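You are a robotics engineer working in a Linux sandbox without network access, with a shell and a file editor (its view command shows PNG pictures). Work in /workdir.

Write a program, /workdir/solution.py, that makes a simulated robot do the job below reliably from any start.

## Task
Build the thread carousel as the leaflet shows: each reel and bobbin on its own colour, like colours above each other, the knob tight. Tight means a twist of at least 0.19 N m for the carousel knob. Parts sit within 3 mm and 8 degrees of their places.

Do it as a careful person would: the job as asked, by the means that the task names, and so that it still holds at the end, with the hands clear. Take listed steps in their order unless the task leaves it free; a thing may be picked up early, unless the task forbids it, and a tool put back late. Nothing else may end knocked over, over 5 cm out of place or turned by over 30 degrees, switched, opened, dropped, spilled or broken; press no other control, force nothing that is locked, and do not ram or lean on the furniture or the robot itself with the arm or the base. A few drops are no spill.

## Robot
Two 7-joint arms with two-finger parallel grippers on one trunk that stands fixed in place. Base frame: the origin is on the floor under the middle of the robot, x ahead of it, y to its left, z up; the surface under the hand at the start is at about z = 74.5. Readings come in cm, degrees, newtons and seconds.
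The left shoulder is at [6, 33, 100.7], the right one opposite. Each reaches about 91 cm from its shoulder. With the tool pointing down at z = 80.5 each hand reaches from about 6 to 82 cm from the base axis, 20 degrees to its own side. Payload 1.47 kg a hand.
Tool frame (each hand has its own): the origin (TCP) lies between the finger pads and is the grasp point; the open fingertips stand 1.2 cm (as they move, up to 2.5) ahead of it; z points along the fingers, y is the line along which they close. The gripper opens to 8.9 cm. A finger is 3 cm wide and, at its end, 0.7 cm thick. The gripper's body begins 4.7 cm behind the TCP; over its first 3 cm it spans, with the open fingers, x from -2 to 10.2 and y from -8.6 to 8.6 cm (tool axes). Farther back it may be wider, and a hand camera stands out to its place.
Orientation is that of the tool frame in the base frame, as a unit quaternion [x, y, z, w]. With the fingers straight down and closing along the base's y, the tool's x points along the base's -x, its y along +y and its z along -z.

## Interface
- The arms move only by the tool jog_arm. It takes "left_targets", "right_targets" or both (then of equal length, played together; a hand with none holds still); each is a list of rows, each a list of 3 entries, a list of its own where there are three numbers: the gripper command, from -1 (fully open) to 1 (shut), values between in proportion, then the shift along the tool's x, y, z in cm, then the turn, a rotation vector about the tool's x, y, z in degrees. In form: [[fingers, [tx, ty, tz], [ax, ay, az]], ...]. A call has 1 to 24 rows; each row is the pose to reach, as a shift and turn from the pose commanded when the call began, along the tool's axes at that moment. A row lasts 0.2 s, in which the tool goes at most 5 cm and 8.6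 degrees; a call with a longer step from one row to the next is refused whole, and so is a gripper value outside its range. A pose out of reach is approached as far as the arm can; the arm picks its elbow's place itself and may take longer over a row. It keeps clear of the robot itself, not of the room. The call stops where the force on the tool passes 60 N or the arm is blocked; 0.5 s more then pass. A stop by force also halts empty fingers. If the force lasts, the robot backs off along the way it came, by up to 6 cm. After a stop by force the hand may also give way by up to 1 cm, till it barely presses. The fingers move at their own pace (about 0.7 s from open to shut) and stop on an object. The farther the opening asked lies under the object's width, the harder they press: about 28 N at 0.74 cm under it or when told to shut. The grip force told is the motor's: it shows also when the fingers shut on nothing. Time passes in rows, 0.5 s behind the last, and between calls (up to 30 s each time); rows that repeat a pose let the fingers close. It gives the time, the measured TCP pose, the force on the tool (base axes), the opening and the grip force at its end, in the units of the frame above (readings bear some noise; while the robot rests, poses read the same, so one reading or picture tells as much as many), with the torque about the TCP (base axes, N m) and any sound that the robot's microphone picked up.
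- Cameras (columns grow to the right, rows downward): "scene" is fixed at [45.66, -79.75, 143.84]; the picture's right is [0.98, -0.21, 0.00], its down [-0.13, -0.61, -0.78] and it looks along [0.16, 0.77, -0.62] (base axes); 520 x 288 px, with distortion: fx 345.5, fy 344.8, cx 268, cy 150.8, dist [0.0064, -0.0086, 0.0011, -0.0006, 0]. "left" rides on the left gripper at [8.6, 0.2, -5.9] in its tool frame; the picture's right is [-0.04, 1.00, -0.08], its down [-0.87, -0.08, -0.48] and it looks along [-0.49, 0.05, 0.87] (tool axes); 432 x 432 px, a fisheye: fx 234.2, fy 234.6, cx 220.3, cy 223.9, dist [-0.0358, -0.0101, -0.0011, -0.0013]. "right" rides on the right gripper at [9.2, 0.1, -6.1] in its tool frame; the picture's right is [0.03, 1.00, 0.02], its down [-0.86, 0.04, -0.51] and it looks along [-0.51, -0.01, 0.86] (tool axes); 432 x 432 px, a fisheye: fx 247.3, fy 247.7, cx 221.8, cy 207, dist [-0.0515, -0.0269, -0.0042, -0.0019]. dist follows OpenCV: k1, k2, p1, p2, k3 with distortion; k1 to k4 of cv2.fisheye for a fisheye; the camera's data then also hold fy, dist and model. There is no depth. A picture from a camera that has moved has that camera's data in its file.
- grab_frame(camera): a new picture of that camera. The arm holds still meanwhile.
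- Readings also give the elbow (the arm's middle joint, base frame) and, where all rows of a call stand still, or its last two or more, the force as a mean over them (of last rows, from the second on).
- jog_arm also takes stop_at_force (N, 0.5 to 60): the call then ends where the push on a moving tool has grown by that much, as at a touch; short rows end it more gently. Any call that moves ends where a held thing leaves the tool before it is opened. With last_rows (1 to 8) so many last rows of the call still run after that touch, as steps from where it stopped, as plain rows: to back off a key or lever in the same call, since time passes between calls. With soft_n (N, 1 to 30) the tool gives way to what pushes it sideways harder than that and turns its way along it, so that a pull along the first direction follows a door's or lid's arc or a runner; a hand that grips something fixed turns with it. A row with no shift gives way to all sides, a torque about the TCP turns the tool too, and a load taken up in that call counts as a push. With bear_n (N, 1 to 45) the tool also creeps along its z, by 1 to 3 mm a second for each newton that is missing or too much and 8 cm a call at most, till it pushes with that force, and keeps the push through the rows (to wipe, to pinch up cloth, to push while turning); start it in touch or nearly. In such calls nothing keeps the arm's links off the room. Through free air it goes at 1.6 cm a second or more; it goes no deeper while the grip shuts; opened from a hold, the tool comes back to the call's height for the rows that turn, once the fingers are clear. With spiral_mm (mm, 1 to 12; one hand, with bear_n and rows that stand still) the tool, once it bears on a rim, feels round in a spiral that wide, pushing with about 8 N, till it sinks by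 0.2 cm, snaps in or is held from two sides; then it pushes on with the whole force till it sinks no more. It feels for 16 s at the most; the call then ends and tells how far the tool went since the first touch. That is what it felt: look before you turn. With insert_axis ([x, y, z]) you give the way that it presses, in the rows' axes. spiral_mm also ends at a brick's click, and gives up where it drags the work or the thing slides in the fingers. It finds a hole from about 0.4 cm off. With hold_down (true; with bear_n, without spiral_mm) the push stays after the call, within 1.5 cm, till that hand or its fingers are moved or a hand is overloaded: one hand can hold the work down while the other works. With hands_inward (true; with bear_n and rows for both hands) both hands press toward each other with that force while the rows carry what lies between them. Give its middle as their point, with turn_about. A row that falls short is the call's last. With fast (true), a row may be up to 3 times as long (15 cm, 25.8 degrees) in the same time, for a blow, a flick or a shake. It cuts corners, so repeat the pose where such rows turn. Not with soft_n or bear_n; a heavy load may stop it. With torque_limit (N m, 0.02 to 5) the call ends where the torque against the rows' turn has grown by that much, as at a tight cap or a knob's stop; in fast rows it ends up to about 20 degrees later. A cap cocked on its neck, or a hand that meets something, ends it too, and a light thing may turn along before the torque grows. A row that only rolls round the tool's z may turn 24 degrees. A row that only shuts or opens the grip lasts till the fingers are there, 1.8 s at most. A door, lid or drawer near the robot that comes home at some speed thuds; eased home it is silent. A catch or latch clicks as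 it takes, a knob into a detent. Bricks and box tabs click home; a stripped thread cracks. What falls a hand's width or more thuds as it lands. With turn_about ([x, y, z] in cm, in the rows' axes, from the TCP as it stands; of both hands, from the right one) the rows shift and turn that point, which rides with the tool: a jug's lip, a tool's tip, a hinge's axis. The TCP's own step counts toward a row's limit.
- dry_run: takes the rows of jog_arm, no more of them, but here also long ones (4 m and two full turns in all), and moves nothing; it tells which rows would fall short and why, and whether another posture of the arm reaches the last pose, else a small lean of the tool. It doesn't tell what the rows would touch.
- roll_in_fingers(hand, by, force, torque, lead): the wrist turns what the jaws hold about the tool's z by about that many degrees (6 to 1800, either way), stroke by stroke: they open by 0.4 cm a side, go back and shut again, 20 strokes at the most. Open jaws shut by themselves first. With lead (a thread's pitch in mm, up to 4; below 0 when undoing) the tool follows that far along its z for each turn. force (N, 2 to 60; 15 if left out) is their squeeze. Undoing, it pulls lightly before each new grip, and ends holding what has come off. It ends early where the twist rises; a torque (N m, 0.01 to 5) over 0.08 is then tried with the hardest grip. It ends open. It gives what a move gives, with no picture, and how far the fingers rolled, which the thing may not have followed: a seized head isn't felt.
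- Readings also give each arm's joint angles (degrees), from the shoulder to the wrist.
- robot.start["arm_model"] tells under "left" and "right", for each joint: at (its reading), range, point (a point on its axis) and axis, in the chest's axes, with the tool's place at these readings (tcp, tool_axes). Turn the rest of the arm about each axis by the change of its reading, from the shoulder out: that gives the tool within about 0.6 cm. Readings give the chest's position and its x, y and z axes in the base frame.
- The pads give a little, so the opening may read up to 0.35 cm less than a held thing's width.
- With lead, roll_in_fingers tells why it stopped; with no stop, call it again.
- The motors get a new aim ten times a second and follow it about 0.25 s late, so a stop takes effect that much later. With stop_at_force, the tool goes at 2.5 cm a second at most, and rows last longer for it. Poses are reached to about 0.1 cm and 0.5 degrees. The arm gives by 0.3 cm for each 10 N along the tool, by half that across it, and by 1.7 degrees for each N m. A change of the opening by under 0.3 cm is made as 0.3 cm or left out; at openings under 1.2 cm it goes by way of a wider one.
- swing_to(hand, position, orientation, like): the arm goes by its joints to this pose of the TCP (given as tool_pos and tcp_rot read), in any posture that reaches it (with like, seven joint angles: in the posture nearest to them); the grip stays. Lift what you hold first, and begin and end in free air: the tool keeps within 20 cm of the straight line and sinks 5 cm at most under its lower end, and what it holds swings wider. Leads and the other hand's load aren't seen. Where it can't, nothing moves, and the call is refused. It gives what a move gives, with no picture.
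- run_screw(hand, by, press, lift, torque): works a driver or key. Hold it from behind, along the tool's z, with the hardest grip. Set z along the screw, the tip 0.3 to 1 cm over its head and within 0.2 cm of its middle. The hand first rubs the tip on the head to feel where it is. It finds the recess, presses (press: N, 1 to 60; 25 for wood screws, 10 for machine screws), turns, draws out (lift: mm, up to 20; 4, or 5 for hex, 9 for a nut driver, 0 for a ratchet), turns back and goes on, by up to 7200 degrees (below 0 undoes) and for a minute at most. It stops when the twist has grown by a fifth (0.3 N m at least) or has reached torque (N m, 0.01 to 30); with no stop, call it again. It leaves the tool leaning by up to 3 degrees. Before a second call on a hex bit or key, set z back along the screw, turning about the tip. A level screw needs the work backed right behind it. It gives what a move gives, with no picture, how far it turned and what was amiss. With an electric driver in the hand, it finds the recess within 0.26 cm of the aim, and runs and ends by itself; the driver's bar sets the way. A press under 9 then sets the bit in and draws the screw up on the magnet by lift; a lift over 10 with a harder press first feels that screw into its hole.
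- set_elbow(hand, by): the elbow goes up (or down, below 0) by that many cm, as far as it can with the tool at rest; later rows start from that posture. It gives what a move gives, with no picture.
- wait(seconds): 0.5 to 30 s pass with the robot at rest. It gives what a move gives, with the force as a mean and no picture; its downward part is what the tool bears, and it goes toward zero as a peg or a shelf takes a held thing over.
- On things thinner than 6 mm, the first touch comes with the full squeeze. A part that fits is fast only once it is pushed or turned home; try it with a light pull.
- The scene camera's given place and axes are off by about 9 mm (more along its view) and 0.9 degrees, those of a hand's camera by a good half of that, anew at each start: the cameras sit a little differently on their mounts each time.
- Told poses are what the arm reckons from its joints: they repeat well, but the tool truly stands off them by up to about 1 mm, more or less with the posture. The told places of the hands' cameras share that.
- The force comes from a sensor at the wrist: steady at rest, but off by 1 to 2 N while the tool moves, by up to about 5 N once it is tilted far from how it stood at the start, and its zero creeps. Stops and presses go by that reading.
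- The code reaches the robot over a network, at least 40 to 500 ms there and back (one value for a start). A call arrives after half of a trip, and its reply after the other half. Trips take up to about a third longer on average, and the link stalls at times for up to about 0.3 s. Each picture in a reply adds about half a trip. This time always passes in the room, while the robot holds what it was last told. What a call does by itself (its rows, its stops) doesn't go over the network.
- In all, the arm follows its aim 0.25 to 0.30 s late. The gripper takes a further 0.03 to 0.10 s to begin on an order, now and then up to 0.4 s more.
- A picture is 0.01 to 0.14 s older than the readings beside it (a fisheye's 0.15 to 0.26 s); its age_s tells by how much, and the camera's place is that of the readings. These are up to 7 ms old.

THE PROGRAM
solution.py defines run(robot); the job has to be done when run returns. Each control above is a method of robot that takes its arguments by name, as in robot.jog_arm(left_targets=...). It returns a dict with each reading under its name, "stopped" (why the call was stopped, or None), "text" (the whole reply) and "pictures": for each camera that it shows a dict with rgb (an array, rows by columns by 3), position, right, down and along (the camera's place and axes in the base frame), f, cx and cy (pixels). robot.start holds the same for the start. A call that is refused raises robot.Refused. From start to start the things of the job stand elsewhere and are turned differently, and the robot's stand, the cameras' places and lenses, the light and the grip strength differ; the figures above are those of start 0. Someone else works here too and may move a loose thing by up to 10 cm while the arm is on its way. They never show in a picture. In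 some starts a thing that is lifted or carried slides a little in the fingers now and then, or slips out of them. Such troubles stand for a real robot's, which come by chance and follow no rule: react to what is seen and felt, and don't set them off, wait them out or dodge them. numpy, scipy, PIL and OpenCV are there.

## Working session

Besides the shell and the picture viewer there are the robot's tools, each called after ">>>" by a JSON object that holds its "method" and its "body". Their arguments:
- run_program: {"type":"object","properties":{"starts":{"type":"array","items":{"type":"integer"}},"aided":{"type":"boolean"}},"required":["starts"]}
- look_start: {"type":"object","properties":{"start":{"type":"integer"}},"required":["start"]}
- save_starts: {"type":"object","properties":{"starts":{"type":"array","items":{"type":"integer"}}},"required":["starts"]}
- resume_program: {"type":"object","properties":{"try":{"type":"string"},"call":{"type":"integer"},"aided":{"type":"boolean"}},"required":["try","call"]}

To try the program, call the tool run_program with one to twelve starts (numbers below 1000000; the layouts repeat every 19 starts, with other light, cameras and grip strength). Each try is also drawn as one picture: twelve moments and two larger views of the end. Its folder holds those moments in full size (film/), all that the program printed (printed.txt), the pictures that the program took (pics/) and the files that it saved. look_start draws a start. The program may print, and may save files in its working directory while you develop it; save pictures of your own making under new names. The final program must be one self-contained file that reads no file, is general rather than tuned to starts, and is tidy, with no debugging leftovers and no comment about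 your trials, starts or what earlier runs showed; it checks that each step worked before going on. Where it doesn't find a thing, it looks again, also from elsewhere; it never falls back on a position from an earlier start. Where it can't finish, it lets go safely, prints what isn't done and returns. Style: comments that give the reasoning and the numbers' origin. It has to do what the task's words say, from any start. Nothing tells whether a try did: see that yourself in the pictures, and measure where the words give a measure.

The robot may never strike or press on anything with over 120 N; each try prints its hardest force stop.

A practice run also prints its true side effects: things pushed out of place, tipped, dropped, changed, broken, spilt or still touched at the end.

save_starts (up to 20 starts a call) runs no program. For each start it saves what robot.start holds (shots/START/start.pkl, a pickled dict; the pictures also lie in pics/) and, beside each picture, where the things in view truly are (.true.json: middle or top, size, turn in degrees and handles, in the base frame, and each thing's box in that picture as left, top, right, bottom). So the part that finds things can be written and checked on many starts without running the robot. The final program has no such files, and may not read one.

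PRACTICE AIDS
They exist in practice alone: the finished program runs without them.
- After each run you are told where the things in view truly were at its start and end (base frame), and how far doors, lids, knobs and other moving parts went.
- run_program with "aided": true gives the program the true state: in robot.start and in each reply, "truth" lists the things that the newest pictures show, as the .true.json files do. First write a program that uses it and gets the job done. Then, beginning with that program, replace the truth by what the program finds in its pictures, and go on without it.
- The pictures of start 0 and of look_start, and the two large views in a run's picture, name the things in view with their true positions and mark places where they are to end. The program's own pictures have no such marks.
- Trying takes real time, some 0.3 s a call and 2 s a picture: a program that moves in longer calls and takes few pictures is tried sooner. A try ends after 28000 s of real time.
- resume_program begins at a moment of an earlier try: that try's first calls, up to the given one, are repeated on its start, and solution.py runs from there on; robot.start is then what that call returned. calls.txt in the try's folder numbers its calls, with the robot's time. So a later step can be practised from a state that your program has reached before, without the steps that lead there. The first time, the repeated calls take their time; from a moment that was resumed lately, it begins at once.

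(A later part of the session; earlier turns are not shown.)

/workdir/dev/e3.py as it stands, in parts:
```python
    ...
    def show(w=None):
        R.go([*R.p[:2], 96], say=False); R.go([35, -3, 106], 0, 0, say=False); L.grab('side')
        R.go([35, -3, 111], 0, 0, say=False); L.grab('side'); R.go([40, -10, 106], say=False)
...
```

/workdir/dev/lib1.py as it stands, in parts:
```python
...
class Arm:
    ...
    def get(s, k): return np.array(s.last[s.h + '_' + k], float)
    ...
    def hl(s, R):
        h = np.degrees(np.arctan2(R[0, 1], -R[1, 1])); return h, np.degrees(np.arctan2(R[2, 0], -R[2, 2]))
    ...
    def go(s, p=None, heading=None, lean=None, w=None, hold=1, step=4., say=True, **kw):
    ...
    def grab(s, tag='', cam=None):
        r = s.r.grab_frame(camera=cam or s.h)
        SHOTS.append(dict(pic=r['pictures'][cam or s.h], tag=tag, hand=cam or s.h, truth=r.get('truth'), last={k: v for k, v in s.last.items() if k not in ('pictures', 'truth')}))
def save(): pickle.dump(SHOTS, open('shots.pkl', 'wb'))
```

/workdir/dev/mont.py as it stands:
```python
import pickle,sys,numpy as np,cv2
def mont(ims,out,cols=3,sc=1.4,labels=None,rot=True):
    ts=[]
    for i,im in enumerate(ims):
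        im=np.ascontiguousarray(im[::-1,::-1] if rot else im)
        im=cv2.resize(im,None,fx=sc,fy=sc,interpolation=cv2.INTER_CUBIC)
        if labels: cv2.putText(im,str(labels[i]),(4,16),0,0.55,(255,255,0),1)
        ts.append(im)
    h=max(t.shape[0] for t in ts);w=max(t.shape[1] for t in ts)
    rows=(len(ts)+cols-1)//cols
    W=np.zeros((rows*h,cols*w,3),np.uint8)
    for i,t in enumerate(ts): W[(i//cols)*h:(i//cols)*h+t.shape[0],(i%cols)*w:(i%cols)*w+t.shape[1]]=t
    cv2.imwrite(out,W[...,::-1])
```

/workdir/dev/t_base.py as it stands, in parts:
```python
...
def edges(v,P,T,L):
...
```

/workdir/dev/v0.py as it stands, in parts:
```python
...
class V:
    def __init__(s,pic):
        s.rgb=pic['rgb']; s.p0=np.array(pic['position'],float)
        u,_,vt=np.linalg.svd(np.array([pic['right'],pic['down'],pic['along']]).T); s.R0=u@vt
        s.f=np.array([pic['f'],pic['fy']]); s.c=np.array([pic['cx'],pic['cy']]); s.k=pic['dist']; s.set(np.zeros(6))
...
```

>>> {"method": "resume_program", "body": {"try": "005_start0", "call": 236}}

```text
start 0: the program ran to its end; ended at 372 s after 10 calls; force stops 0; side effects: the hand isn't clear of tc base; picture: runs/007_start0/film.png
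truly, at the start (base frame, cm): carousel base middle [71.2, -4.5, 82.1], turned 126.0 degrees; orange cotton reel middle [64.2, 30.1, 77.5], turned -126.0 degrees; orange machine bobbin middle [48.4, 20.7, 75.1], turned 73.0 degrees; red cotton reel middle [66.1, 18.4, 77.5], turned 33.0 degrees; red machine bobbin middle [60.7, 30.4, 75.8], turned 63.0 degrees; yellow cotton reel middle [73.5, 34.7, 76.7], turned -5.0 degrees; yellow machine bobbin middle [60.4, 26.4, 75.8], turned -34.0 degrees; blue cotton reel middle [48.0, 32.9, 76.7], turned -106.0 degrees; blue machine bobbin middle [56.6, 19.2, 75.8], turned -161.0 degrees; green cotton reel middle [72.2, 27.0, 77.5], turned -97.0 degrees; green machine bobbin middle [53.2, 20.2, 75.8], turned 46.0 degrees; purple cotton reel middle [65.2, 24.3, 77.5], turned 108.0 degrees; purple machine bobbin middle [53.1, 14.6, 75.8], turned -17.0 degrees; black cotton reel middle [76.3, 28.5, 76.7], turned -175.0 degrees; black machine bobbin middle [53.5, 27.0, 75.8], turned -50.0 degrees; wooden spacer middle [74.1, 14.9, 79.0], turned 164.0 degrees
truly, at the end (base frame, cm): carousel base middle [48.0, -0.5, 82.1], turned 134.0 degrees; orange cotton reel middle [65.9, 29.3, 77.5], turned -130.0 degrees; orange machine bobbin middle [48.4, 20.7, 75.1], turned 73.0 degrees; red cotton reel middle [47.5, 5.1, 78.2], turned -76.0 degrees; red machine bobbin middle [62.4, 29.8, 75.8], turned 59.0 degrees; yellow cotton reel middle [73.5, 34.7, 76.7], turned -5.0 degrees; yellow machine bobbin middle [61.8, 25.8, 75.8], turned -38.0 degrees; blue cotton reel middle [48.0, 32.9, 76.7], turned -106.0 degrees; blue machine bobbin middle [57.5, 18.9, 75.8], turned -165.0 degrees; green cotton reel middle [73.7, 25.7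, 77.5], turned -101.0 degrees; green machine bobbin middle [54.2, 20.1, 75.8], turned 42.0 degrees; purple cotton reel middle [66.4, 23.4, 77.5], turned 104.0 degrees; purple machine bobbin middle [53.7, 14.6, 75.8], turned -21.0 degrees; black cotton reel middle [76.3, 28.5, 76.7], turned -175.0 degrees; black machine bobbin middle [58.2, 23.4, 75.8], turned -53.0 degrees; wooden spacer middle [47.9, -0.5, 79.8], turned 173.0 degrees
bear [48.18  0.03 92.56] h 40 F [ 0.2 -0.9  4.2] T [-0.01  0.    0.03] w 2.79 27.4 t 350.8 234 ["right joints allow a turn about the tool's z of: [210.0, -170.0]"]
back [48.15 -0.03 92.17] h 180 F [ 1.2  0.9 -0.5] T [0.07 0.01 0.02] w 2.79 28.1 t 352.9 239 ["right joints allow a turn about the tool's z of: [350.0, -30.0]"]
turn [48.   -0.13 91.88] h 173 F [-1.   0.1 -4.8] T [0.4  0.06 0.04] w 2.79 27.9 t 353.8 243 ["right joints allow a turn about the tool's z of: [320.0, -40.0]", 'stopped in row 2 (right hand): the torque grew by the amount asked; the commanded pose is now the measured one']
turn [48.14 -0.27 92.13] h 172 F [ 0.5 -2.4 -0.9] T [-0.05 -0.02  0.03] w 2.79 28.1 t 354.7 246 ["right joints allow a turn about the tool's z of: [320.0, -40.0]", 'stopped in row 2 (right hand): the torque grew by the amount asked; the commanded pose is now the measured one']
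turn [48.18 -0.34 92.06] h 169 F [-1.  -1.4 -1. ] T [ 0.07 -0.07  0.06] w 2.79 28.3 t 355.6 249 ["right joints allow a turn about the tool's z of: [310.0, -50.0]", 'stopped in row 2 (right hand): the torque grew by the amount asked; the commanded pose is now the measured one']
pull [48.18 -0.35 92.5 ] h 169 F [-0.5 -0.5  1.4] T [0.03 0.01 0.01] w 2.79 27.8 t 358.6 255 ["right joints allow a turn about the tool's z of: [310.0, -50.0]"]
bear [48.18 -0.4  91.9 ] h 169 F [-1.1 -1.4  3.1] T [0.08 0.12 0.01] w 2.79 28.2 t 360.4 260 ["right joints allow a turn about the tool's z of: [310.0, -50.0]"]
roll [48.16 -0.7  91.85] h 164 F [ 0.2 -2.7 -0.5] T [0.21 0.   0.24] w 4.2 0.0 t 372.1 283 ['fingers rolled: 1.0', 'strokes: 2', 'stopped: the twist at the wrist rose to the torque asked for']
```

```bash
cd /workdir; python3 - <<'E'
import sys; sys.path.insert(0,'/workdir/dev')
from mont import *
S=pickle.load(open('/workdir/runs/007_start0/shots.pkl','rb'))
mont([s['pic']['rgb'][130:400,90:350] for s in S],'/workdir/view/a.png',2,2.5)
E
cat > dev/e4.py <<'E'
np.set_printoptions(suppress=True)
def run(robot):
    L, R = Arm(robot, 'left'), Arm(robot, 'right')
    def rep(tag):
        extra = [l for l in R.last['text'].split('\n') if not l.startswith(('left_', 'right_', 'chest', 'time')) and 'allow' not in l]
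        print(tag, R.p, 'h', round(R.hl(R.R)[0]), 'F', R.get('ft_force'), 'T', R.get('torque'), 'w', R.get('opening'), R.get('gripper_force'), 't', R.last['time'], round(time.time()) % 1000, extra)
    try:
        z = [0, 0, 0]
        R.go([48.05, 0.02, 92.8]); R.go([48.05, 0.02, 92.8])
        R.go([48.05, 0.02, 91.5], step=0.1, stop_at_force=5); rep('down')
        R.last = robot.jog_arm(right_targets=[[1, z, z]] * 4, bear_n=5, spiral_mm=2); rep('spiral'); R.grab('k'); L.grab('k')
        for k in range(8):
            R.last = robot.jog_arm(right_targets=[[1, z, [0, 0, 5 * i]] for i in range(1, 5)], bear_n=4, torque_limit=0.15); rep('turn')
            if R.last['stopped']: break
        R.last = robot.jog_arm(right_targets=[[1, [0, 0, -0.05 * i], z] for i in range(1, 9)], stop_at_force=8); rep('pull')
        R.last = robot.jog_arm(right_targets=[[1, z, z]] * 6, bear_n=3); rep('bear')
        R.grab('k')
        for by in (360,):
            R.last = robot.roll_in_fingers(hand='right', by=by, torque=0.26, lead=1.25); rep('roll'); R.grab('k')
            if R.last['stopped']: break
    finally:
        save()
E
cat dev/lib1.py dev/e4.py > solution.py
```

```text
(no output)
```

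View /workdir/view/a.png

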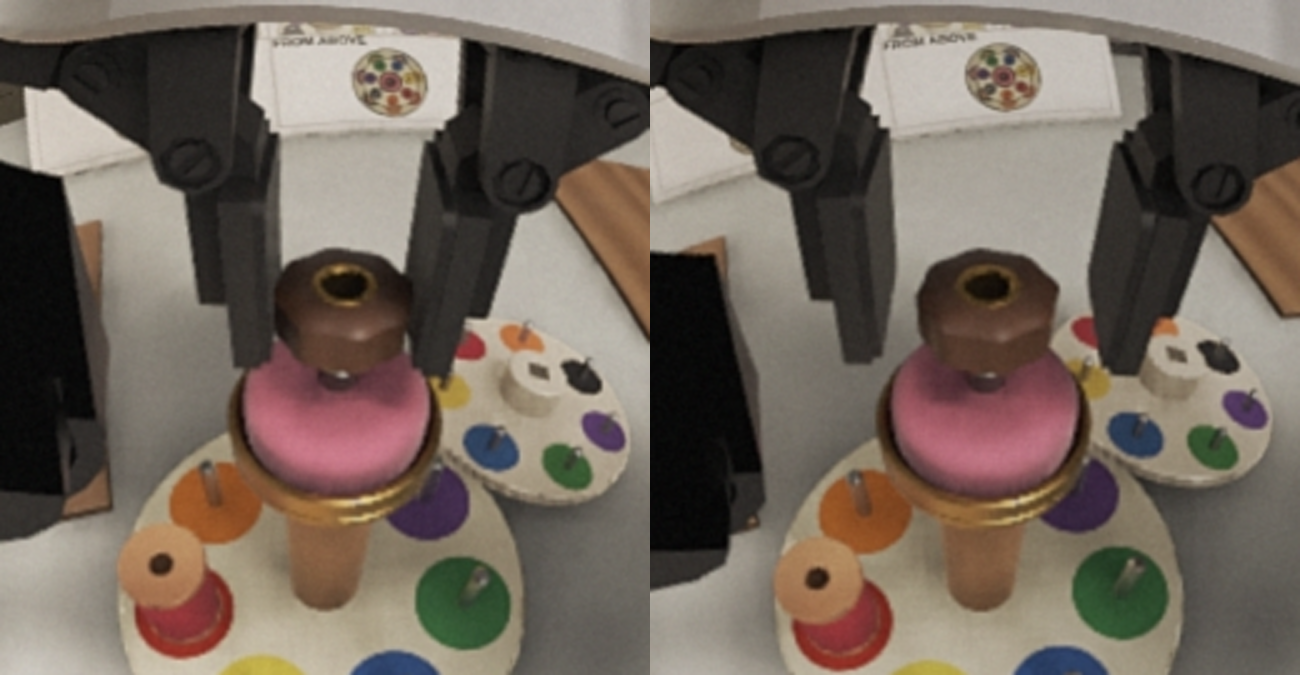

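>>> {"method": "resume_program", "body": {"try": "005_start0", "call": 236}}

```text
start 0: the program ran to its end; ended at 399 s after 19 calls; force stops 0; side effects: the hand isn't clear of tc base; picture: runs/008_start0/film.png
truly, at the start (base frame, cm): carousel base middle [71.2, -4.5, 82.1], turned 126.0 degrees; orange cotton reel middle [64.2, 30.1, 77.5], turned -126.0 degrees; orange machine bobbin middle [48.4, 20.7, 75.1], turned 73.0 degrees; red cotton reel middle [66.1, 18.4, 77.5], turned 33.0 degrees; red machine bobbin middle [60.7, 30.4, 75.8], turned 63.0 degrees; yellow cotton reel middle [73.5, 34.7, 76.7], turned -5.0 degrees; yellow machine bobbin middle [60.4, 26.4, 75.8], turned -34.0 degrees; blue cotton reel middle [48.0, 32.9, 76.7], turned -106.0 degrees; blue machine bobbin middle [56.6, 19.2, 75.8], turned -161.0 degrees; green cotton reel middle [72.2, 27.0, 77.5], turned -97.0 degrees; green machine bobbin middle [53.2, 20.2, 75.8], turned 46.0 degrees; purple cotton reel middle [65.2, 24.3, 77.5], turned 108.0 degrees; purple machine bobbin middle [53.1, 14.6, 75.8], turned -17.0 degrees; black cotton reel middle [76.3, 28.5, 76.7], turned -175.0 degrees; black machine bobbin middle [53.5, 27.0, 75.8], turned -50.0 degrees; wooden spacer middle [74.1, 14.9, 79.0], turned 164.0 degrees
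truly, at the end (base frame, cm): carousel base middle [47.9, -0.1, 82.1], turned 126.0 degrees; orange cotton reel middle [65.9, 29.3, 77.5], turned -130.0 degrees; red machine bobbin middle [62.4, 29.8, 75.8], turned 59.0 degrees; yellow cotton reel middle [73.5, 34.7, 76.7], turned -5.0 degrees; yellow machine bobbin middle [61.8, 25.8, 75.8], turned -38.0 degrees; blue machine bobbin middle [57.5, 18.9, 75.8], turned -165.0 degrees; green cotton reel middle [73.7, 25.7, 77.5], turned -101.0 degrees; green machine bobbin middle [54.2, 20.1, 75.8], turned 42.0 degrees; purple cotton reel middle [66.4, 23.4, 77.5], turned 104.0 degrees; purple machine bobbin middle [53.7, 14.6, 75.8], turned -21.0 degrees; black cotton reel middle [76.3, 28.5, 76.7], turned -175.0 degrees; black machine bobbin middle [58.2, 23.4, 75.8], turned -53.0 degrees; wooden spacer middle [47.8, -0.1, 79.8], turned 166.0 degrees; bobbin deck middle [55.0, -11.5, 76.5], turned 72.0 degrees; brass dish middle [47.9, -0.1, 86.1], turned 66.0 degrees; pink pincushion middle [47.9, -0.1, 86.9], turned -15.0 degrees
r [48.05  0.02 92.8 ] err [-0.02  0.03 -0.04] [ 0.2  0.2 -0. ] F [ 0.2  0.  -0.4] T [0.01 0.02 0.02] w 2.79 28.3 j [ 50  14 -13 106   4  60  -4] t 350.0 1.5  
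r [48.05  0.02 92.8 ] err [0.01 0.02 0.05] [-0.3  0.4 -0. ] F [ 0.1 -0.3 -0.5] T [0.06 0.01 0.03] w 2.79 27.5 j [ 50  15 -13 105   4  60  -4] t 351.1 1.1  
r [48.05  0.02 91.5 ] err [-0.02 -0.03  1.01] [-0.1  0.1  0. ] F [-0.4 -0.4 -0.3] T [0.02 0.   0.03] w 2.79 27.4 j [ 50  15 -13 106   4  60  -4] t 353.2 3.4 stopped in row 8 (right hand): the force on the tool changed by as much as was asked; the commanded pose now lies on the row's line, as far along as the tool got ["stopped in row 8 (right hand): the force on the tool changed by as much as was asked; the commanded pose now lies on the row's line, as far along as the tool got"]
down [48.03 -0.01 92.51] h 40 F [-0.4 -0.4 -0.3] T [0.02 0.   0.03] w 2.79 27.4 t 353.2 342 ["stopped in row 8 (right hand): the force on the tool changed by as much as was asked; the commanded pose now lies on the row's line, as far along as the tool got"]
spiral [47.91 -0.07 91.89] h 40 F [ 0.   0.2 -0.1] T [ 0.02 -0.02  0.02] w 2.79 28.2 t 356.1 348 ['the right tool went since the first touch: [-0.12, -0.07, -0.62]', 'stopped in row 4 (right hand): it sank and bears again, or is held from two sides; the commanded pose is now the measured one']
turn [47.88 -0.03 91.88] h 20 F [-2.  -1.5  4.6] T [-0.06  0.04  0.05] w 2.79 28.2 t 357.9 353 []
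turn [47.89  0.05 91.9 ] h 0 F [-2.   0.2  2.9] T [0.01 0.02 0.04] w 2.79 27.9 t 359.3 357 []
turn [47.9   0.1  91.89] h -20 F [-2.7  0.   4.5] T [-0.07  0.06  0.04] w 2.79 27.9 t 360.7 360 []
turn [47.92  0.15 91.89] h -40 F [-1.   2.   3.9] T [-0.11  0.07  0.05] w 2.79 28.1 t 362.2 363 []
turn [47.96  0.18 91.89] h -60 F [1.7 3.  2.5] T [-0.11  0.08  0.04] w 2.79 28.2 t 363.6 367 []
turn [48.01  0.19 91.86] h -80 F [2.3 4.  2.6] T [-0.07  0.12  0.05] w 2.79 28.1 t 365.0 370 []
turn [48.06  0.19 91.85] h -100 F [3.3 3.6 3.8] T [0.1  0.1  0.04] w 2.79 28.5 t 366.5 374 []
turn [48.12  0.16 91.83] h -120 F [3.  3.7 3.7] T [0.12 0.12 0.04] w 2.79 27.8 t 367.9 377 []
pull [48.02  0.04 91.84] h -120 F [ 3.1  2.3 -1.7] T [0.26 0.05 0.01] w 2.79 28.0 t 370.1 382 []
bear [48.03  0.04 91.84] h -120 F [1.4 1.6 2.3] T [0.11 0.03 0.04] w 2.79 27.3 t 371.9 386 []
roll [47.87 -0.1  91.74] h -113 F [ 0.1  0.  -0.2] T [0.   0.   0.03] w 4.2 0.0 t 399.2 428 ['fingers rolled: 360.0', 'strokes: 3']
```

```bash
cd /workdir; cat > src/a_geometry.py <<'E'
import numpy as np
import cv2
from scipy.optimize import least_squares, linear_sum_assignment
from scipy.spatial.transform import Rotation

# ---------------------------------------------------------------------------
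# Geometry. Lengths are in cm, angles in degrees, all in the base frame.
# ---------------------------------------------------------------------------

UP = np.array([0.0, 0.0, 1.0])
norm = np.linalg.norm


def turn(rotvec):
    return Rotation.from_rotvec(rotvec, degrees=True).as_matrix()


def rotvec_of(matrix):
    return Rotation.from_matrix(matrix).as_rotvec(degrees=True)


def wrap(angle):
    return (angle + 180.0) % 360.0 - 180.0


def unit(v):
    return v / (norm(v, axis=-1, keepdims=True) + 1e-12)


def level(angle):
    """Level unit vector(s) at the given bearing(s)."""
    a = np.radians(angle)
    return np.stack([np.cos(a), np.sin(a), 0.0 * a], axis=-1)


def bearing(v):
    return float(np.degrees(np.arctan2(v[1], v[0])))


def at_height(p, z):
    return np.array([p[0], p[1], z], float)


def gap(p, q):
    """Level distance."""
    return norm((np.asarray(p) - q)[..., :2], axis=-1)


def swing(a, b):
    """The shortest turn that takes the unit vector a to b."""
    axis = np.cross(a, b)
    return turn(unit(axis) * np.degrees(np.arctan2(norm(axis), a @ b)))


def tool_axes(heading, lean=0.0):
    """Fingers down and jaws level. The camera stands out toward `heading`;
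    a positive `lean` raises the camera and moves the wrist the other way."""
    return turn(heading * UP) @ turn([0, -lean, 0]) @ np.diag([1.0, -1.0, -1.0])


def split_axes(axes):
    """A tool orientation as its heading and the tilt (a level rotation vector) on top of it."""
    tilt = swing(-UP, axes[:, 2])
    return bearing((tilt.T @ axes)[:, 0]), rotvec_of(tilt)


# ---------------------------------------------------------------------------
# The hand's shape, from the robot's description and one hand's pictures of the other
# ---------------------------------------------------------------------------

OPEN = 8.9


def fingertip(opening):
    """How far the fingertips stand ahead of the TCP. They swing on 5.5 cm links,
    which gives the stated 1.2 cm when open and 2.5 cm when nearly shut."""
    return float(np.sqrt(5.5 ** 2 - (opening / 2 - 0.9) ** 2) - 3.0)


def hand_boxes(opening):
    """The hand as boxes [low corner, high corner] in the tool frame."""
    tip, half = fingertip(opening), opening / 2
    boxes = []
    for thick, back, front in ((0.7, tip - 1.3, tip),              # fingertips
                               (1.3, tip - 4.0, tip - 1.3),        # fingers
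                               (4.6, -7.0, tip - 4.0)):            # links
        boxes.append([[-1.6, half, back], [1.6, half + thick, front]])
        boxes.append([[-1.6, -half - thick, back], [1.6, -half, front]])
    boxes += [[[-2.6, -5.4, -8.0], [3.6, 5.4, -4.7]],              # palm
              [[-3.6, -5.4, -20.0], [3.9, 5.4, -8.0]],             # body
              [[-5.8, -1.8, -12.0], [-3.0, 1.8, -8.2]],            # box on its back
              [[3.6, -1.2, -13.0], [7.0, 1.2, -9.0]],              # camera's strut
              [[7.0, -2.5, -10.3], [11.8, 2.5, -5.8]]]             # camera
    return np.array(boxes)


def box_distance(points, boxes):
    """Distance of each point (rows) from each box (columns); below 0 inside."""
    out = np.maximum(boxes[:, 0] - points[:, None], points[:, None] - boxes[:, 1])
    return norm(np.maximum(out, 0), axis=2) + np.minimum(out.max(axis=2), 0)


E
cat > src/b_parts.py <<'E'
# ---------------------------------------------------------------------------
# The kit. Sizes are measured from calibrated pictures and the jaws' readings; all
# parts of one kit share one scale, which is measured on the base.
# ---------------------------------------------------------------------------

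# Hues of the threads in white light; black has none.
HUES = {"red": 357, "orange": 23, "yellow": 49, "green": 128, "blue": 215, "purple": 273, "black": None}
COLOURS = list(HUES)
SPOT_ANGLES = np.arange(7) * 360.0 / 7
BOARD = 0.8         # thickness of the two boards that the parts are laid out on
PLATE = {"base": 1.5, "deck": 0.8}
PEG_TOP = {"base": 4.5, "deck": 2.2}
SHOULDER = 11.0     # the post is square up to here and round above
POST_TOP = 15.1


class Shape:
    """A round part, with heights counted from its foot.
    solids: cylinders (from, to, radius); rings: visible circles (height, radius), of which
    the first ones that share a height make up the face that is searched for;
    spots: (radius of their circle, radius of one) for the two plates."""

    def __init__(self, name, solids, rings, spots=None):
        self.name, self.spots = name, spots
        self.solids, self.rings = np.array(solids, float), np.array(rings, float)


BASE = Shape("base", [(0, 1.5, 8.1), (1.5, POST_TOP, 0.65)], [(1.5, 8.05)], (5.6, 1.97))
DECK = Shape("deck", [(0, 0.8, 6.2), (0.8, 2.4, 1.55)], [(0.8, 6.2), (2.4, 1.5)], (4.4, 1.36))
SPACER = Shape("spacer", [(0, 7.5, 1.35)], [(7.5, 1.33), (7.5, 0.8), (0, 1.33)])
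REEL = Shape("reel", [(0, 4.35, 1.45)], [(4.35, 1.48), (4.35, 0.4), (4.05, 1.48), (0.3, 1.46)])
BOBBIN = Shape("bobbin", [(0, 1.13, 1.0)], [(1.13, 1.02), (1.13, 0.32), (0, 1.02)])
DISH = Shape("dish", [(0, 1.05, 2.6)], [(1.05, 2.58), (0, 2.6)])
CUSHION = Shape("cushion", [(0.5, 1.6, 2.15)], [(1.6, 2.15), (2.2, 0.43), (0.5, 2.15)])
KNOB = Shape("knob", [(0.5, 1.4, 1.4)], [(1.4, 1.4), (1.8, 0.4), (0.5, 1.4)])


class Thing:
    """One part: its middle `p`, its axes `R` (z along the bore) and its colour."""

    def __init__(self, shape, scale, p, R=None, colour=None):
        self.shape, self.scale, self.colour = shape, scale, colour
        self.p, self.R = np.array(p, float), np.eye(3) if R is None else R
        self.height = scale * max(shape.solids[:, 1].max(), shape.rings[:, 0].max())
        self.radius = scale * shape.solids[:, 2].max()
        self.score = 0.0

    def __str__(self):
        return f"{self.colour} {self.shape.name}" if self.colour else self.shape.name

    def posed(self, p, R=None):
        return Thing(self.shape, self.scale, p, self.R if R is None else R, self.colour)

    @property
    def axis(self):
        return self.R[:, 2]

    @property
    def tilt(self):
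        return float(np.degrees(np.arccos(np.clip(self.axis[2], -1, 1))))

    def along(self, height):
        """The point of the axis at an (unscaled) height over the foot."""
        return self.p + self.axis * (height * self.scale - self.height / 2)

    def spots(self):
        ring = self.shape.spots[0] * self.scale * level(SPOT_ANGLES) @ self.R.T
        return self.along(PLATE[self.shape.name]) + ring

    def cylinders(self):
        """(foot, length, radius) of each solid, pegs included."""
        out = [(self.along(a), (b - a) * self.scale, r * self.scale) for a, b, r in self.shape.solids]
        if self.shape.spots:
            length = (PEG_TOP[self.shape.name] - PLATE[self.shape.name]) * self.scale
            out += [(spot, length, 0.4) for spot in self.spots()]
        return out

    def hides(self, eye, points, grow):
        """Which points this part, grown by `grow`, hides from the eye."""
        hidden = np.zeros(len(points), bool)
        d = (points - eye) @ self.R
        a = d[:, 0] ** 2 + d[:, 1] ** 2 + 1e-12
        dz = np.where(np.abs(d[:, 2]) < 1e-9, 1e-9, d[:, 2])
        for foot, length, radius in self.cylinders():
            o = (eye - foot) @ self.R
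            b = d[:, :2] @ o[:2]
            disc = b * b - a * (o[:2] @ o[:2] - (radius + grow) ** 2)
            root = np.sqrt(np.maximum(disc, 0))
            ends = np.array([(-grow - o[2]) / dz, (length + grow - o[2]) / dz])
            enter = np.maximum((-b - root) / a, ends.min(axis=0))
            leave = np.minimum((-b + root) / a, ends.max(axis=0))
            hidden |= (disc > 0) & (enter < leave) & (enter < 1) & (leave > 0)
        return hidden

    def outline(self, eye):
        """Points and tangents of the edges that can be seen from the eye."""
        circles = [(self.along(h), r * self.scale) for h, r in self.shape.rings]
        if self.shape.spots:
            circles += [(spot, self.shape.spots[1] * self.scale) for spot in self.spots()]
        points, tangents = [], []
        for centre, radius in circles:
            angles = np.linspace(0, 360, int(np.clip(24 * radius, 12, 36)), endpoint=False)
            points.append(centre + radius * level(angles) @ self.R.T)
            tangents.append(level(angles + 90) @ self.R.T)
        if not self.shape.spots:
            foot, length, radius = self.cylinders()[0]
            o = (eye - foot) @ self.R
            if norm(o[:2]) > 1.5 * radius:
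                half = np.degrees(np.arccos(radius / norm(o[:2])))
                steps = np.linspace(0.15, 0.85, max(2, int(2.5 * length)))[:, None] * length * self.axis
                for side in (-half, half):
                    points.append(foot + radius * self.R @ level(bearing(o) + side) + steps)
                    tangents.append(np.tile(self.axis, (len(steps), 1)))
        points, tangents = np.vstack(points), np.vstack(tangents)
        keep = ~self.hides(eye, points, -0.03)
        return points[keep], tangents[keep]

    def surface(self):
        """Points on the part, under 1.5 cm apart, to keep the hand clear of."""
        out = []
        for foot, length, radius in self.cylinders():
            ring = radius * level(np.linspace(0, 360, int(4 + 8 * radius), endpoint=False)) @ self.R.T
            out += [foot + h * self.axis + ring for h in np.linspace(0, length, 2 + int(length / 1.2))]
        return np.vstack(out)


E
cat > src/c_vision.py <<'E'
# ---------------------------------------------------------------------------
# Pictures
# ---------------------------------------------------------------------------

FIELD_OF_VIEW = np.radians(57)      # the fisheyes' image circle ends at 60 degrees
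FLAT_SPAN, FLAT_SIZE = 1.25, 560    # the view from straight above: tan(51 degrees), pixels


def sample(image, pixels, smooth=cv2.INTER_LINEAR):
    """The image's values at pixel positions of any shape."""
    flat = pixels.reshape(-1, 2).astype(np.float32)
    block = np.pad(flat, ((0, -len(flat) % 256 or 256), (0, 0))).reshape(-1, 256, 2)
    values = cv2.remap(image, block, None, smooth, borderMode=cv2.BORDER_REPLICATE)
    return values.reshape((-1,) + image.shape[2:])[:len(flat)].reshape(pixels.shape[:-1] + image.shape[2:])


def camera_pose(picture):
    u, _, vt = np.linalg.svd(np.array([picture["right"], picture["down"], picture["along"]], float).T)
    return np.array(picture["position"], float), u @ vt


class Mount:
    """Where a camera is told to sit in its tool frame, and by how much that is off."""

    def __init__(self, picture, tcp, axes):
        eye, R = camera_pose(picture)
        self.eye, self.R = axes.T @ (eye - tcp), axes.T @ R
        self.correct(np.zeros(6))

    def correct(self, error):
        self.error, self.twist = np.array(error), turn(error[3:])


class View:
    """One picture of a hand camera."""

    def __init__(self, picture, mount, opening):
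        self.mount, self.opening = mount, opening
        self.told_eye, self.told_R = camera_pose(picture)
        self.axes = self.told_R @ mount.R.T
        self.tcp = self.told_eye - self.axes @ mount.eye
        self.focal = np.array([picture["f"], picture.get("fy", picture["f"])])
        self.centre = np.array([picture["cx"], picture["cy"]])
        self.dist = np.array(picture["dist"], float)
        self.rgb = cv2.GaussianBlur(np.asarray(picture["rgb"], np.float32), (0, 0), 0.7)
        gx, gy = (cv2.Sobel(self.rgb, cv2.CV_32F, i, 1 - i, scale=0.125) for i in (1, 0))
        tensor = np.dstack([(gx * gx).sum(2), (gx * gy).sum(2), (gy * gy).sum(2)])
        energy = tensor[..., 0] + tensor[..., 2]
        # Most of a picture is plain table, so the median gradient is the grain.
        self.grain = float(np.sqrt(np.median(energy[60:-60, 60:-60]))) + 0.3
        # Scaled by the surrounding contrast, a faint edge counts nearly as much as a strong one.
        self.edges = tensor / (1.6 * cv2.GaussianBlur(energy, (0, 0), 1.8) + 6 * self.grain ** 2)[..., None]

    @property
    def eye(self):
        return self.told_eye + self.told_R @ self.mount.error[:3]

    @property
    def R(self):
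        return self.told_R @ self.mount.twist

    def project(self, points):
        q = (points - self.eye) @ self.R
        r = np.hypot(q[..., 0], q[..., 1]) + 1e-9
        angle = np.minimum(np.arctan2(r, q[..., 2]), 1.2)
        bent = angle * np.polyval(np.r_[self.dist[3::-1], 1.0], angle * angle)
        return q[..., :2] * (bent / r)[..., None] * self.focal + self.centre

    def sees(self, points, margin=0.05):
        """Which points lie in the picture and are not behind the hand."""
        pixels = self.project(points)
        seen = unit(points - self.eye) @ self.R[:, 2] > np.cos(FIELD_OF_VIEW)
        seen &= ((pixels > 3) & (pixels < np.array(self.rgb.shape[1::-1]) - 4)).all(axis=-1)
        start = (self.eye - self.tcp) @ self.axes
        inverse = 1.0 / ((points - self.eye) @ self.axes + 1e-9)
        for low, high in hand_boxes(self.opening)[:8]:
            a, b = (low - margin - start) * inverse, (high + margin - start) * inverse
            enter, leave = np.minimum(a, b).max(axis=-1), np.maximum(a, b).min(axis=-1)
            seen &= ~((enter < leave) & (enter < 1) & (leave > 0))
        return seen

    def normals(self, points, tangents):
        pixels = self.project(points)
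        return pixels, unit(self.project(points + 0.01 * tangents) - pixels)[..., ::-1] * [1, -1]

    def support(self, pixels, normals):
        """About 1 where an edge runs square to the normal, 0 on plain ground, below 0 across it."""
        xx, xy, yy = np.moveaxis(sample(self.edges, pixels), -1, 0)
        nx, ny = normals[..., 0], normals[..., 1]
        return np.clip((xx - yy) * (nx * nx - ny * ny) + 4 * xy * nx * ny, -0.3, 1.0)

    def edge_offsets(self, pixels, normals, reach):
        """How far along each normal the nearest clear edge lies (pixels), and its weight."""
        steps = np.arange(-reach - 1, reach + 1.01, 0.25)
        profile = sample(self.rgb, pixels[:, None] + steps[:, None] * normals[:, None], cv2.INTER_CUBIC)
        slope, steps = norm(profile[:, 6:] - profile[:, :-6], axis=2) / 1.5, steps[4:-4]
        before, here, after = slope[:, :-2], slope[:, 1:-1], slope[:, 2:]
        merit = here * ((here >= before) & (here > after)) * np.exp(-(steps / reach) ** 2)
        best = np.arange(len(pixels)), merit.argmax(axis=1)
        shift = 0.5 * (before - after)[best] / np.minimum((before - 2 * here + after)[best], -1e-6)
        offsets = steps[best[1]] + 0.25 * np.clip(shift, -1, 1)
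        weight = np.clip(2 * self.support(pixels + offsets[:, None] * normals, normals), 0, 1)
        return offsets, weight * (merit[best] > 0)

    def from_above(self):
        """The edges as a camera looking straight down from the same place would show them,
        so that every level circle is a circle: cos and sin of twice their direction, and a mask."""
        t = np.linspace(-FLAT_SPAN, FLAT_SPAN, FLAT_SIZE)
        rays = np.dstack(np.meshgrid(t, t) + (-np.ones((FLAT_SIZE, FLAT_SIZE)),))
        pixels = self.project(self.eye + rays)
        mask = self.sees(self.eye + 30 * rays[2::4, 2::4], 0.5).astype(np.float32)
        mask = cv2.resize(mask, (FLAT_SIZE, FLAT_SIZE))
        xx, xy, yy = np.moveaxis(sample(self.edges, pixels), -1, 0)
        (ub, ua), (vb, va) = np.gradient(pixels[..., 0]), np.gradient(pixels[..., 1])
        aa = xx * ua * ua + 2 * xy * ua * va + yy * va * va
        bb = xx * ub * ub + 2 * xy * ub * vb + yy * vb * vb
        ab = xx * ua * ub + xy * (ua * vb + ub * va) + yy * va * vb
        strength = mask * np.minimum(xx + yy, 1.0) / (aa + bb + 1e-9)
        return np.dstack([(aa - bb) * strength, 2 * ab * strength, mask]).astype(np.float32)


def visible_outline(thing, view, others):
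    points, tangents = thing.outline(view.eye)
    keep = view.sees(points)
    sight = unit(thing.p - view.eye)
    for other in others:
        reach = sum(np.hypot(t.radius, t.height / 2) for t in (thing, other))
        if norm(np.cross(other.p - view.eye, sight)) < reach:
            keep &= ~other.hides(view.eye, points, 0.08)
    return points[keep], tangents[keep], len(points)


def match(thing, views, others=(), shifts=np.zeros((1, 3))):
    """How well the pictures' edges bear out the thing (0 to 1), for each shift of it."""
    total, count, whole = np.zeros(len(shifts)), 0, 1
    for view in views:
        points, tangents, whole = visible_outline(thing, view, others)
        if len(points):
            normals = view.normals(points, tangents)[1]
            total += view.support(view.project(points + shifts[:, None]), normals).sum(axis=1)
            count += len(points)
    # A thing that is all but hidden earns no trust from the few points that show.
    return total / max(count, 0.3 * whole)


def grid(*ranges):
    return np.stack(np.meshgrid(*ranges, indexing="ij"), axis=-1).reshape(-1, len(ranges)).astype(float)


def span(half, step):
    return np.arange(-round(half / step), round(half / step) + 1) * step


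def best_shift(thing, views, others, shifts):
    scores = match(thing, views, others, shifts)
    out = thing.posed(thing.p + shifts[scores.argmax()])
    out.score = scores.max()
    return out


def fit(thing, views, others=(), slack=(0.5, 0.5, 0.5, 0.01, 0.01, 0.01), frame=np.eye(3),
        reaches=(3, 2, 1.5, 1.5), prior=None):
    """Pull the thing's outline onto the pictures' edges. `slack` tells how far it is expected
    to be from `prior` (or from where it starts): cm along, then degrees about, the frame's axes."""
    prior = prior or thing
    stiffness = np.diag(1.0 / np.square(slack))
    for reach in reaches:
        away = np.r_[(thing.p - prior.p) @ frame, rotvec_of(thing.R @ prior.R.T) @ frame]
        lhs, rhs = stiffness.copy(), -stiffness @ away
        for view in views:
            points, tangents, _ = visible_outline(thing, view, others)
            if len(points) < 4:
                continue
            pixels, normals = view.normals(points, tangents)
            offsets, weight = view.edge_offsets(pixels, normals, reach)
            slope = np.stack([((view.project(points + 0.01 * e) - pixels) * normals).sum(axis=1) / 0.01
                              for e in np.eye(3)], axis=1)
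            rows = np.hstack([slope @ frame, np.radians(np.cross(points - thing.p, slope)) @ frame])
            # Edges are good to 0.2 pixels, but neighbours err alike: count each as 0.6.
            weight = weight / (1 + (offsets / (0.4 * reach)) ** 2) / 0.6 ** 2
            lhs += rows.T @ (rows * weight[:, None])
            rhs += rows.T @ (offsets * weight)
        step = np.linalg.solve(lhs, rhs)
        thing = thing.posed(thing.p + frame @ step[:3], turn(frame @ step[3:]) @ thing.R)
    thing.score = match(thing, views, others)[0]
    return thing


class Sweep:
    """Lays several pictures over each other on level planes. Only edges that truly lie
    at a plane's height fall together there."""

    CELL = 0.1

    def __init__(self, views, low, high):
        self.views = views
        self.flats = [view.from_above() for view in views]
        self.low = np.array(low[:2], float)
        self.size = tuple(int(n) for n in (np.array(high[:2]) - self.low) / self.CELL)

    def plane(self, z):
        total = np.zeros(self.size[::-1] + (3,), np.float32)
        for view, flat in zip(self.views, self.flats):
            zoom = (FLAT_SIZE - 1) / (2 * FLAT_SPAN) / max(view.eye[2] - z, 1.0)
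            corner = (self.low - view.eye[:2]) * zoom + (FLAT_SIZE - 1) / 2
            total += cv2.warpAffine(flat, np.c_[np.eye(2) * zoom * self.CELL, corner], self.size,
                                    flags=cv2.INTER_LINEAR | cv2.WARP_INVERSE_MAP)
        return total[..., :2] / np.maximum(total[..., 2:], min(2, len(self.views)))

    def respond(self, plane, points, normals):
        """For each cell, how well the plane shows an outline (points, normals' bearings) round it."""
        half = int(np.abs(points).max() / self.CELL) + 3
        kernel = np.zeros((2 * half + 1, 2 * half + 1, 2), np.float32)
        cells = np.round(points[:, :2] / self.CELL).astype(int) + half
        np.add.at(kernel, (cells[:, 1], cells[:, 0]), level(2 * normals)[:, :2] / len(points))
        return sum(cv2.filter2D(plane[..., i], -1, kernel[..., i], borderType=cv2.BORDER_CONSTANT) for i in (0, 1))

    def circles(self, plane, radius):
        angles = np.arange(0.0, 360.0, 2.0)
        return self.respond(plane, radius * level(angles), angles)

    def peaks(self, response, least, apart, most):
        """The strongest local maxima, as (value, xy)."""
        window = np.ones((2 * int(apart / self.CELL) + 1,) * 2, np.uint8)
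        rows, cols = np.nonzero((response >= cv2.dilate(response, window)) & (response > least))
        order = np.argsort(-response[rows, cols])[:most]
        return [(response[r, c], self.low + self.CELL * np.array([c, r])) for r, c in zip(rows[order], cols[order])]

    def value(self, response, xy):
        return sample(response, (xy - self.low) / self.CELL)


def find_plate(shape, scale, sweep, heights, tolerance):
    """The base or the deck, known by its ring of seven spots, whose size may be off by `tolerance`.
    Each pair of round spots, taken as neighbours or next but one, proposes a ring."""
    ring, radius = (scale * r for r in shape.spots)
    best, found = 0.2, None
    for z in heights:
        plane = sweep.plane(z)
        response = np.max([sweep.circles(plane, radius * (1 + k)) for k in span(tolerance, 0.04)], axis=0)
        spots = [xy for _, xy in sweep.peaks(response, 0.2, radius, 25)]
        response = cv2.dilate(response, np.ones((3, 3), np.uint8))
        for a, b, steps in ((a, b, steps) for a in spots for b in spots for steps in (1, 2)):
            half = np.pi * steps / 7
            size = norm(b - a) / 2 / np.sin(half)
            if abs(size / ring - 1) < tolerance:
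                centre = (a + b) / 2 + (b - a)[::-1] * [-1, 1] / 2 / np.tan(half)
                yaw = bearing(a - centre)
                score = sweep.value(response, centre + size * level(yaw + SPOT_ANGLES)[:, :2]).mean()
                if score > best:
                    best, found = score, (at_height(centre, z), yaw, size)
    if found is None:
        return None
    centre, yaw, size = found
    if len(sweep.views) == 1:       # one picture tells the distance by the size alone
        centre = sweep.views[0].eye + (centre - sweep.views[0].eye) * ring / size
    plate = Thing(shape, scale, centre, turn(yaw * UP))
    plate = plate.posed(2 * centre - plate.along(PLATE[shape.name]))
    return fit(plate, sweep.views, slack=(1, 1, 2, 5, 5, 5), reaches=(4, 3, 3, 2, 1.5, 1.5))


E
cat > src/e_arm.py <<'E'
# ---------------------------------------------------------------------------
# The arms
# ---------------------------------------------------------------------------

class Trouble(Exception):
    """A step did not work out."""


class Arm:
    # From the arm model: the wrist lies 24.7 cm behind the TCP and 7.6 cm off the tool's
    # axis, and at most 64.9 cm from the shoulder.
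    WRIST_BACK, WRIST_OFF, STRETCH = 24.7, 7.6, 64.0

    def __init__(self, robot, side, state):
        self.robot, self.side, self.state = robot, side, state
        self.sign = 1 if side == "left" else -1
        self.shoulder = np.array(robot.start["chest position"], float) + [6.0, 33.0 * self.sign, 0.0]
        self.mount = Mount(robot.start["pictures"][side], self.tcp, self.axes)
        self.asked_opening = self.opening

    def read(self, name):
        return np.array(self.state[f"{self.side}_{name}"], float)

    @property
    def tcp(self):
        return self.read("tool_pos")

    @property
    def axes(self):
        return Rotation.from_quat(self.read("tcp_rot")).as_matrix()

    @property
    def opening(self):
        return float(self.read("opening"))

    def outward(self, p):
        return bearing(p - self.shoulder)

    def wrist(self, p, axes):
        back = p - self.WRIST_BACK * axes[:, 2]
        home = self.shoulder - back
        return back + self.WRIST_OFF * unit(home - axes[:, 2] * (home @ axes[:, 2]))

    def reaches(self, p, axes):
        return 22.0 < norm(self.wrist(p, axes) - self.shoulder) < self.STRETCH

    def within_reach(self, p, axes):
        """The nearest point toward the shoulder, at the same height, that the arm reaches."""
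        while norm(self.wrist(p, axes) - self.shoulder) > self.STRETCH and gap(p, self.shoulder) > 30:
            p = p - 0.25 * level(self.outward(p))
        return p

    def roll(self, p, axes):
        """About what the last joint reads there: 0 with the camera pointing away from the shoulder."""
        return wrap(split_axes(axes)[0] - self.outward(p - self.WRIST_BACK * axes[:, 2]))

    def line(self, start, end, step=4.0):
        """Rows from one pose to another. A large turn goes the way round that the last
        joint's range (175 degrees either way) allows."""
        (p0, axes0), (p1, axes1) = start, end
        (heading0, tilt0), (heading1, tilt1) = split_axes(axes0), split_axes(axes1)
        joint = self.sign * self.read("joint angles")[6]
        roll0 = self.roll(p0, axes0)
        if norm(rotvec_of(axes0 @ self.axes.T)) < 20:
            roll0 = joint + wrap(roll0 - joint)
        spin = wrap(heading1 - heading0)
        if abs(spin) > 15 or norm(p1 - p0) > 8:
            spin += 360 * round((self.roll(p1, axes1) - roll0 - spin) / 360)
        # A row may go 5 cm and turn 8.6 degrees.
        count = int(np.ceil(max(norm(p1 - p0) / step, np.hypot(spin, norm(tilt1 - tilt0)) / 8.2, 1)))
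        while True:
            rows = [(p0 + t * (p1 - p0), turn(tilt0 + t * (tilt1 - tilt0)) @ tool_axes(heading0 + t * spin))
                    for t in np.arange(count + 1) / count]
            if all(norm(rotvec_of(a[1].T @ b[1])) < 8.3 for a, b in zip(rows, rows[1:])):
                return rows[1:]
            count += 1

    def call(self, control, **arguments):
        """Run one control; tells why it was stopped, if it was."""
        try:
            reply = getattr(self.robot, control)(**arguments)
        except self.robot.Refused as refusal:
            raise Trouble(f"{control} was refused: {refusal}")
        self.state.update(reply)
        return reply.get("stopped")

    def play(self, poses, **options):
        """Go through the poses, 24 to a call. Rows count from the measured pose, so each
        call also makes up for what the last one fell short."""
        grip = float(np.clip(1 - 2 * self.asked_opening / OPEN, -1, 1))
        for first in range(0, len(poses), 24):
            p0, axes0 = self.tcp, self.axes
            rows = [[grip, (axes0.T @ (p - p0)).tolist(), rotvec_of(axes0.T @ axes).tolist()]
                    for p, axes in poses[first:first + 24]]
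            rows[0][2] = (np.array(rows[0][2]) * min(1.0, 8.5 / (norm(rows[0][2]) + 1e-9))).tolist()
            stopped = self.call("jog_arm", **{f"{self.side}_targets": rows}, **options)
            if stopped:
                return stopped
        return None

    def move(self, p, axes=None, step=4.0, settle=1, **options):
        poses = self.line((self.tcp, self.axes), (p, self.axes if axes is None else axes), step)
        return self.play(poses + poses[-1:] * settle, **options)

    def jaws(self, opening):
        self.asked_opening = float(np.clip(opening, 0, OPEN))
        return self.play([(self.tcp, self.axes)] * 3)

    def look(self):
        picture = self.robot.grab_frame(camera=self.side)["pictures"][self.side]
        return View(picture, self.mount, self.opening)


E
cat > dev/rec.py <<'E'

# ---- development recorder ----
import pickle, time
np.set_printoptions(suppress=True, precision=2, linewidth=200)
SHOTS = []
def _look(self):
    r = self.robot.grab_frame(camera=self.side)
    pic = r["pictures"][self.side]
    import sys
    SHOTS.append(dict(pic=pic, side=self.side, opening=self.opening, truth=r.get('truth'), tag=sys._getframe(1).f_code.co_name + '<' + sys._getframe(2).f_code.co_name, time=self.state['time'], mount=(self.mount.eye, self.mount.R, self.mount.error.copy()), joints=self.read('joint angles')))
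    v = View(pic, self.mount, self.opening); v.index = len(SHOTS) - 1
    return v
Arm.look = _look
E
cat > dev/e5.py <<'E'
def run(robot):
    state = dict(robot.start)
    L, R = Arm(robot, 'left', state), Arm(robot, 'right', state)
    table = 74.6
    def park(A):
        p = np.array([30., 46 * A.sign, 105]); A.move(p, tool_axes(A.outward(p), 0), settle=0)
    def over(A, xy, h, lean=32):
        eye = np.array([*xy, table + h]); M = tool_axes(A.outward(eye), lean)
        p = A.within_reach(eye - M @ A.mount.eye, M)
        s = A.move(p, M, settle=2)
        if s or norm(A.tcp - p) > .3: print('over', xy, s, A.tcp - p, state['text'][-300:])
        return A.look()
    def cal(A, c):
        side = 1 if A.sign * A.read('joint angles')[6] > 0 else -1
        for rel, lean, h in ((130, 0, 26.5), (55, 25, 29), (0, 45, 30), (0, 15, 39), (-55, 25, 29), (-130, 0, 26.5)):
            hd = A.outward(c) + side * rel; M = tool_axes(hd, lean)
            eye = at_height(c, table + h) + level(hd) * h * np.tan(np.radians(24 - lean))
            p = A.within_reach(eye - M @ A.mount.eye, M)
            s = A.move(p, M, settle=2)
            print('cal', rel, s, A.tcp - p, A.read('joint angles'), round(A.roll(A.tcp, A.axes)))
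            A.look()
    try:
        t0 = time.time()
        L.move(np.array([32., 44, 106]), tool_axes(23 + (130 if L.read('joint angles')[6] > 0 else -130)), settle=0)
        M = tool_axes(175); R.move(np.array([56., -5, 104]), M, settle=2); v = R.look()
        b = find_plate(BASE, 1, Sweep([v], (35, -35), (95, 30)), [table + 1.5], 0.12)
        print('base', b.p, b.score)
        cal(R, b.p)
        for xy in ((45, -22), (45, -40), (60, -44), (60, -24), (74, -22), (75, -40)): over(R, xy, 29.5)
        park(R)
        cal(L, b.p)
        for xy in ((52, 14), (52, 32), (65, 36), (65, 20), (76, 10), (78, 30)): over(L, xy, 29.5)
        print('real', time.time() - t0)
    finally:
        pickle.dump(SHOTS, open('shots.pkl', 'wb'))
E
cat src/a_geometry.py src/b_parts.py src/c_vision.py src/e_arm.py dev/rec.py dev/e5.py > solution.py
python3 - <<'E'
import sys,time; sys.path.insert(0,'/workdir')
from solution import *
S=pickle.load(open('/workdir/runs/004_start0/shots.pkl','rb'))
st=pickle.load(open('/workdir/shots/0/start.pkl','rb'))
M={h:Mount(st['pictures'][h],np.array(st[h+'_tool_pos']),Rotation.from_quat(st[h+'_tcp_rot']).as_matrix()) for h in('left','right')}
for i in (0,5,7,12,14):
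    t=time.time(); s=S[i]; v=View(s['pic'],M[s['hand']],s['last'][s['hand']+'_opening'])
    b=find_plate(BASE,1,Sweep([v],(35,-35),(95,30)),[76.1],.12); print(b.p,b.tilt,b.score,v.grain,time.time()-t)
for k in range(19):
    st=pickle.load(open(f'/workdir/shots/{k}/start.pkl','rb')); h='right'
    v=View(st['pictures'][h],Mount(st['pictures'][h],np.array(st[h+'_tool_pos']),Rotation.from_quat(st[h+'_tcp_rot']).as_matrix()),8.9)
    b=find_plate(BASE,1,Sweep([v],(35,-35),(95,30)),[76.1],.12); print(k,(b.p,round(b.tilt,1),b.score.round(2)) if b else None,round(v.grain,1))
E
```

```text
[71.36 -4.05 81.92] 0.6414207606992512 0.895651215195412 3.1213093280792235 0.33313822746276855
[48.08  0.52 81.88] 0.45151470571790814 0.9767958506333331 2.194336938858032 0.27632617950439453
[47.93 -0.34 81.75] 0.6740525311155533 0.9511220382594769 2.495605993270874 0.27416014671325684
[48.52  0.25 82.3 ] 0.7416790982262689 0.9476764307140313 2.705456781387329 0.28514909744262695
[47.54  0.15 82.19] 0.7575642075195126 0.9066788651566156 2.7663357734680174 0.26991987228393555
0 (array([71.  , -4.98, 81.52]), 0.6, np.float64(0.88)) 2.5
1 (array([56.11, -1.56, 83.88]), 0.6, np.float64(0.94)) 2.4
2 (array([ 64.37, -10.4 ,  82.07]), 0.6, np.float64(0.89)) 2.7
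3 (array([67.65, -7.69, 80.41]), 0.7, np.float64(0.9)) 2.2
4 (array([64.54, -0.84, 84.1 ]), 0.4, np.float64(0.92)) 2.3
5 (array([60.41,  4.35, 81.26]), 0.3, np.float64(0.88)) 3.1
6 (array([60.61, -7.88, 82.72]), 0.5, np.float64(0.95)) 1.9
7 (array([65.17, -5.63, 80.26]), 0.7, np.float64(0.83)) 2.7
8 (array([61.97, 10.8 , 82.52]), 0.2, np.float64(0.87)) 2.0
9 (array([ 66.76, -14.05,  82.43]), 0.2, np.float64(0.88)) 2.4
10 (array([56.78, -1.06, 82.98]), 0.8, np.float64(0.94)) 2.5
11 (array([59.36,  5.89, 82.94]), 0.7, np.float64(0.92)) 1.9
12 (array([63.46, -6.88, 83.92]), 0.6, np.float64(0.92)) 1.5
13 (array([55.88, -1.85, 82.92]), 0.3, np.float64(0.91)) 2.5
14 (array([58.08, -6.99, 81.59]), 0.7, np.float64(0.94)) 2.1
15 (array([65.32,  3.86, 83.25]), 0.7, np.float64(0.93)) 2.1
16 (array([59.09, -0.27, 79.78]), 0.3, np.float64(0.9)) 3.0
17 (array([72.4 , -9.6 , 83.69]), 0.8, np.float64(0.9)) 2.0
18 (array([67.96, -4.07, 79.64]), 0.9, np.float64(0.86)) 1.9
```

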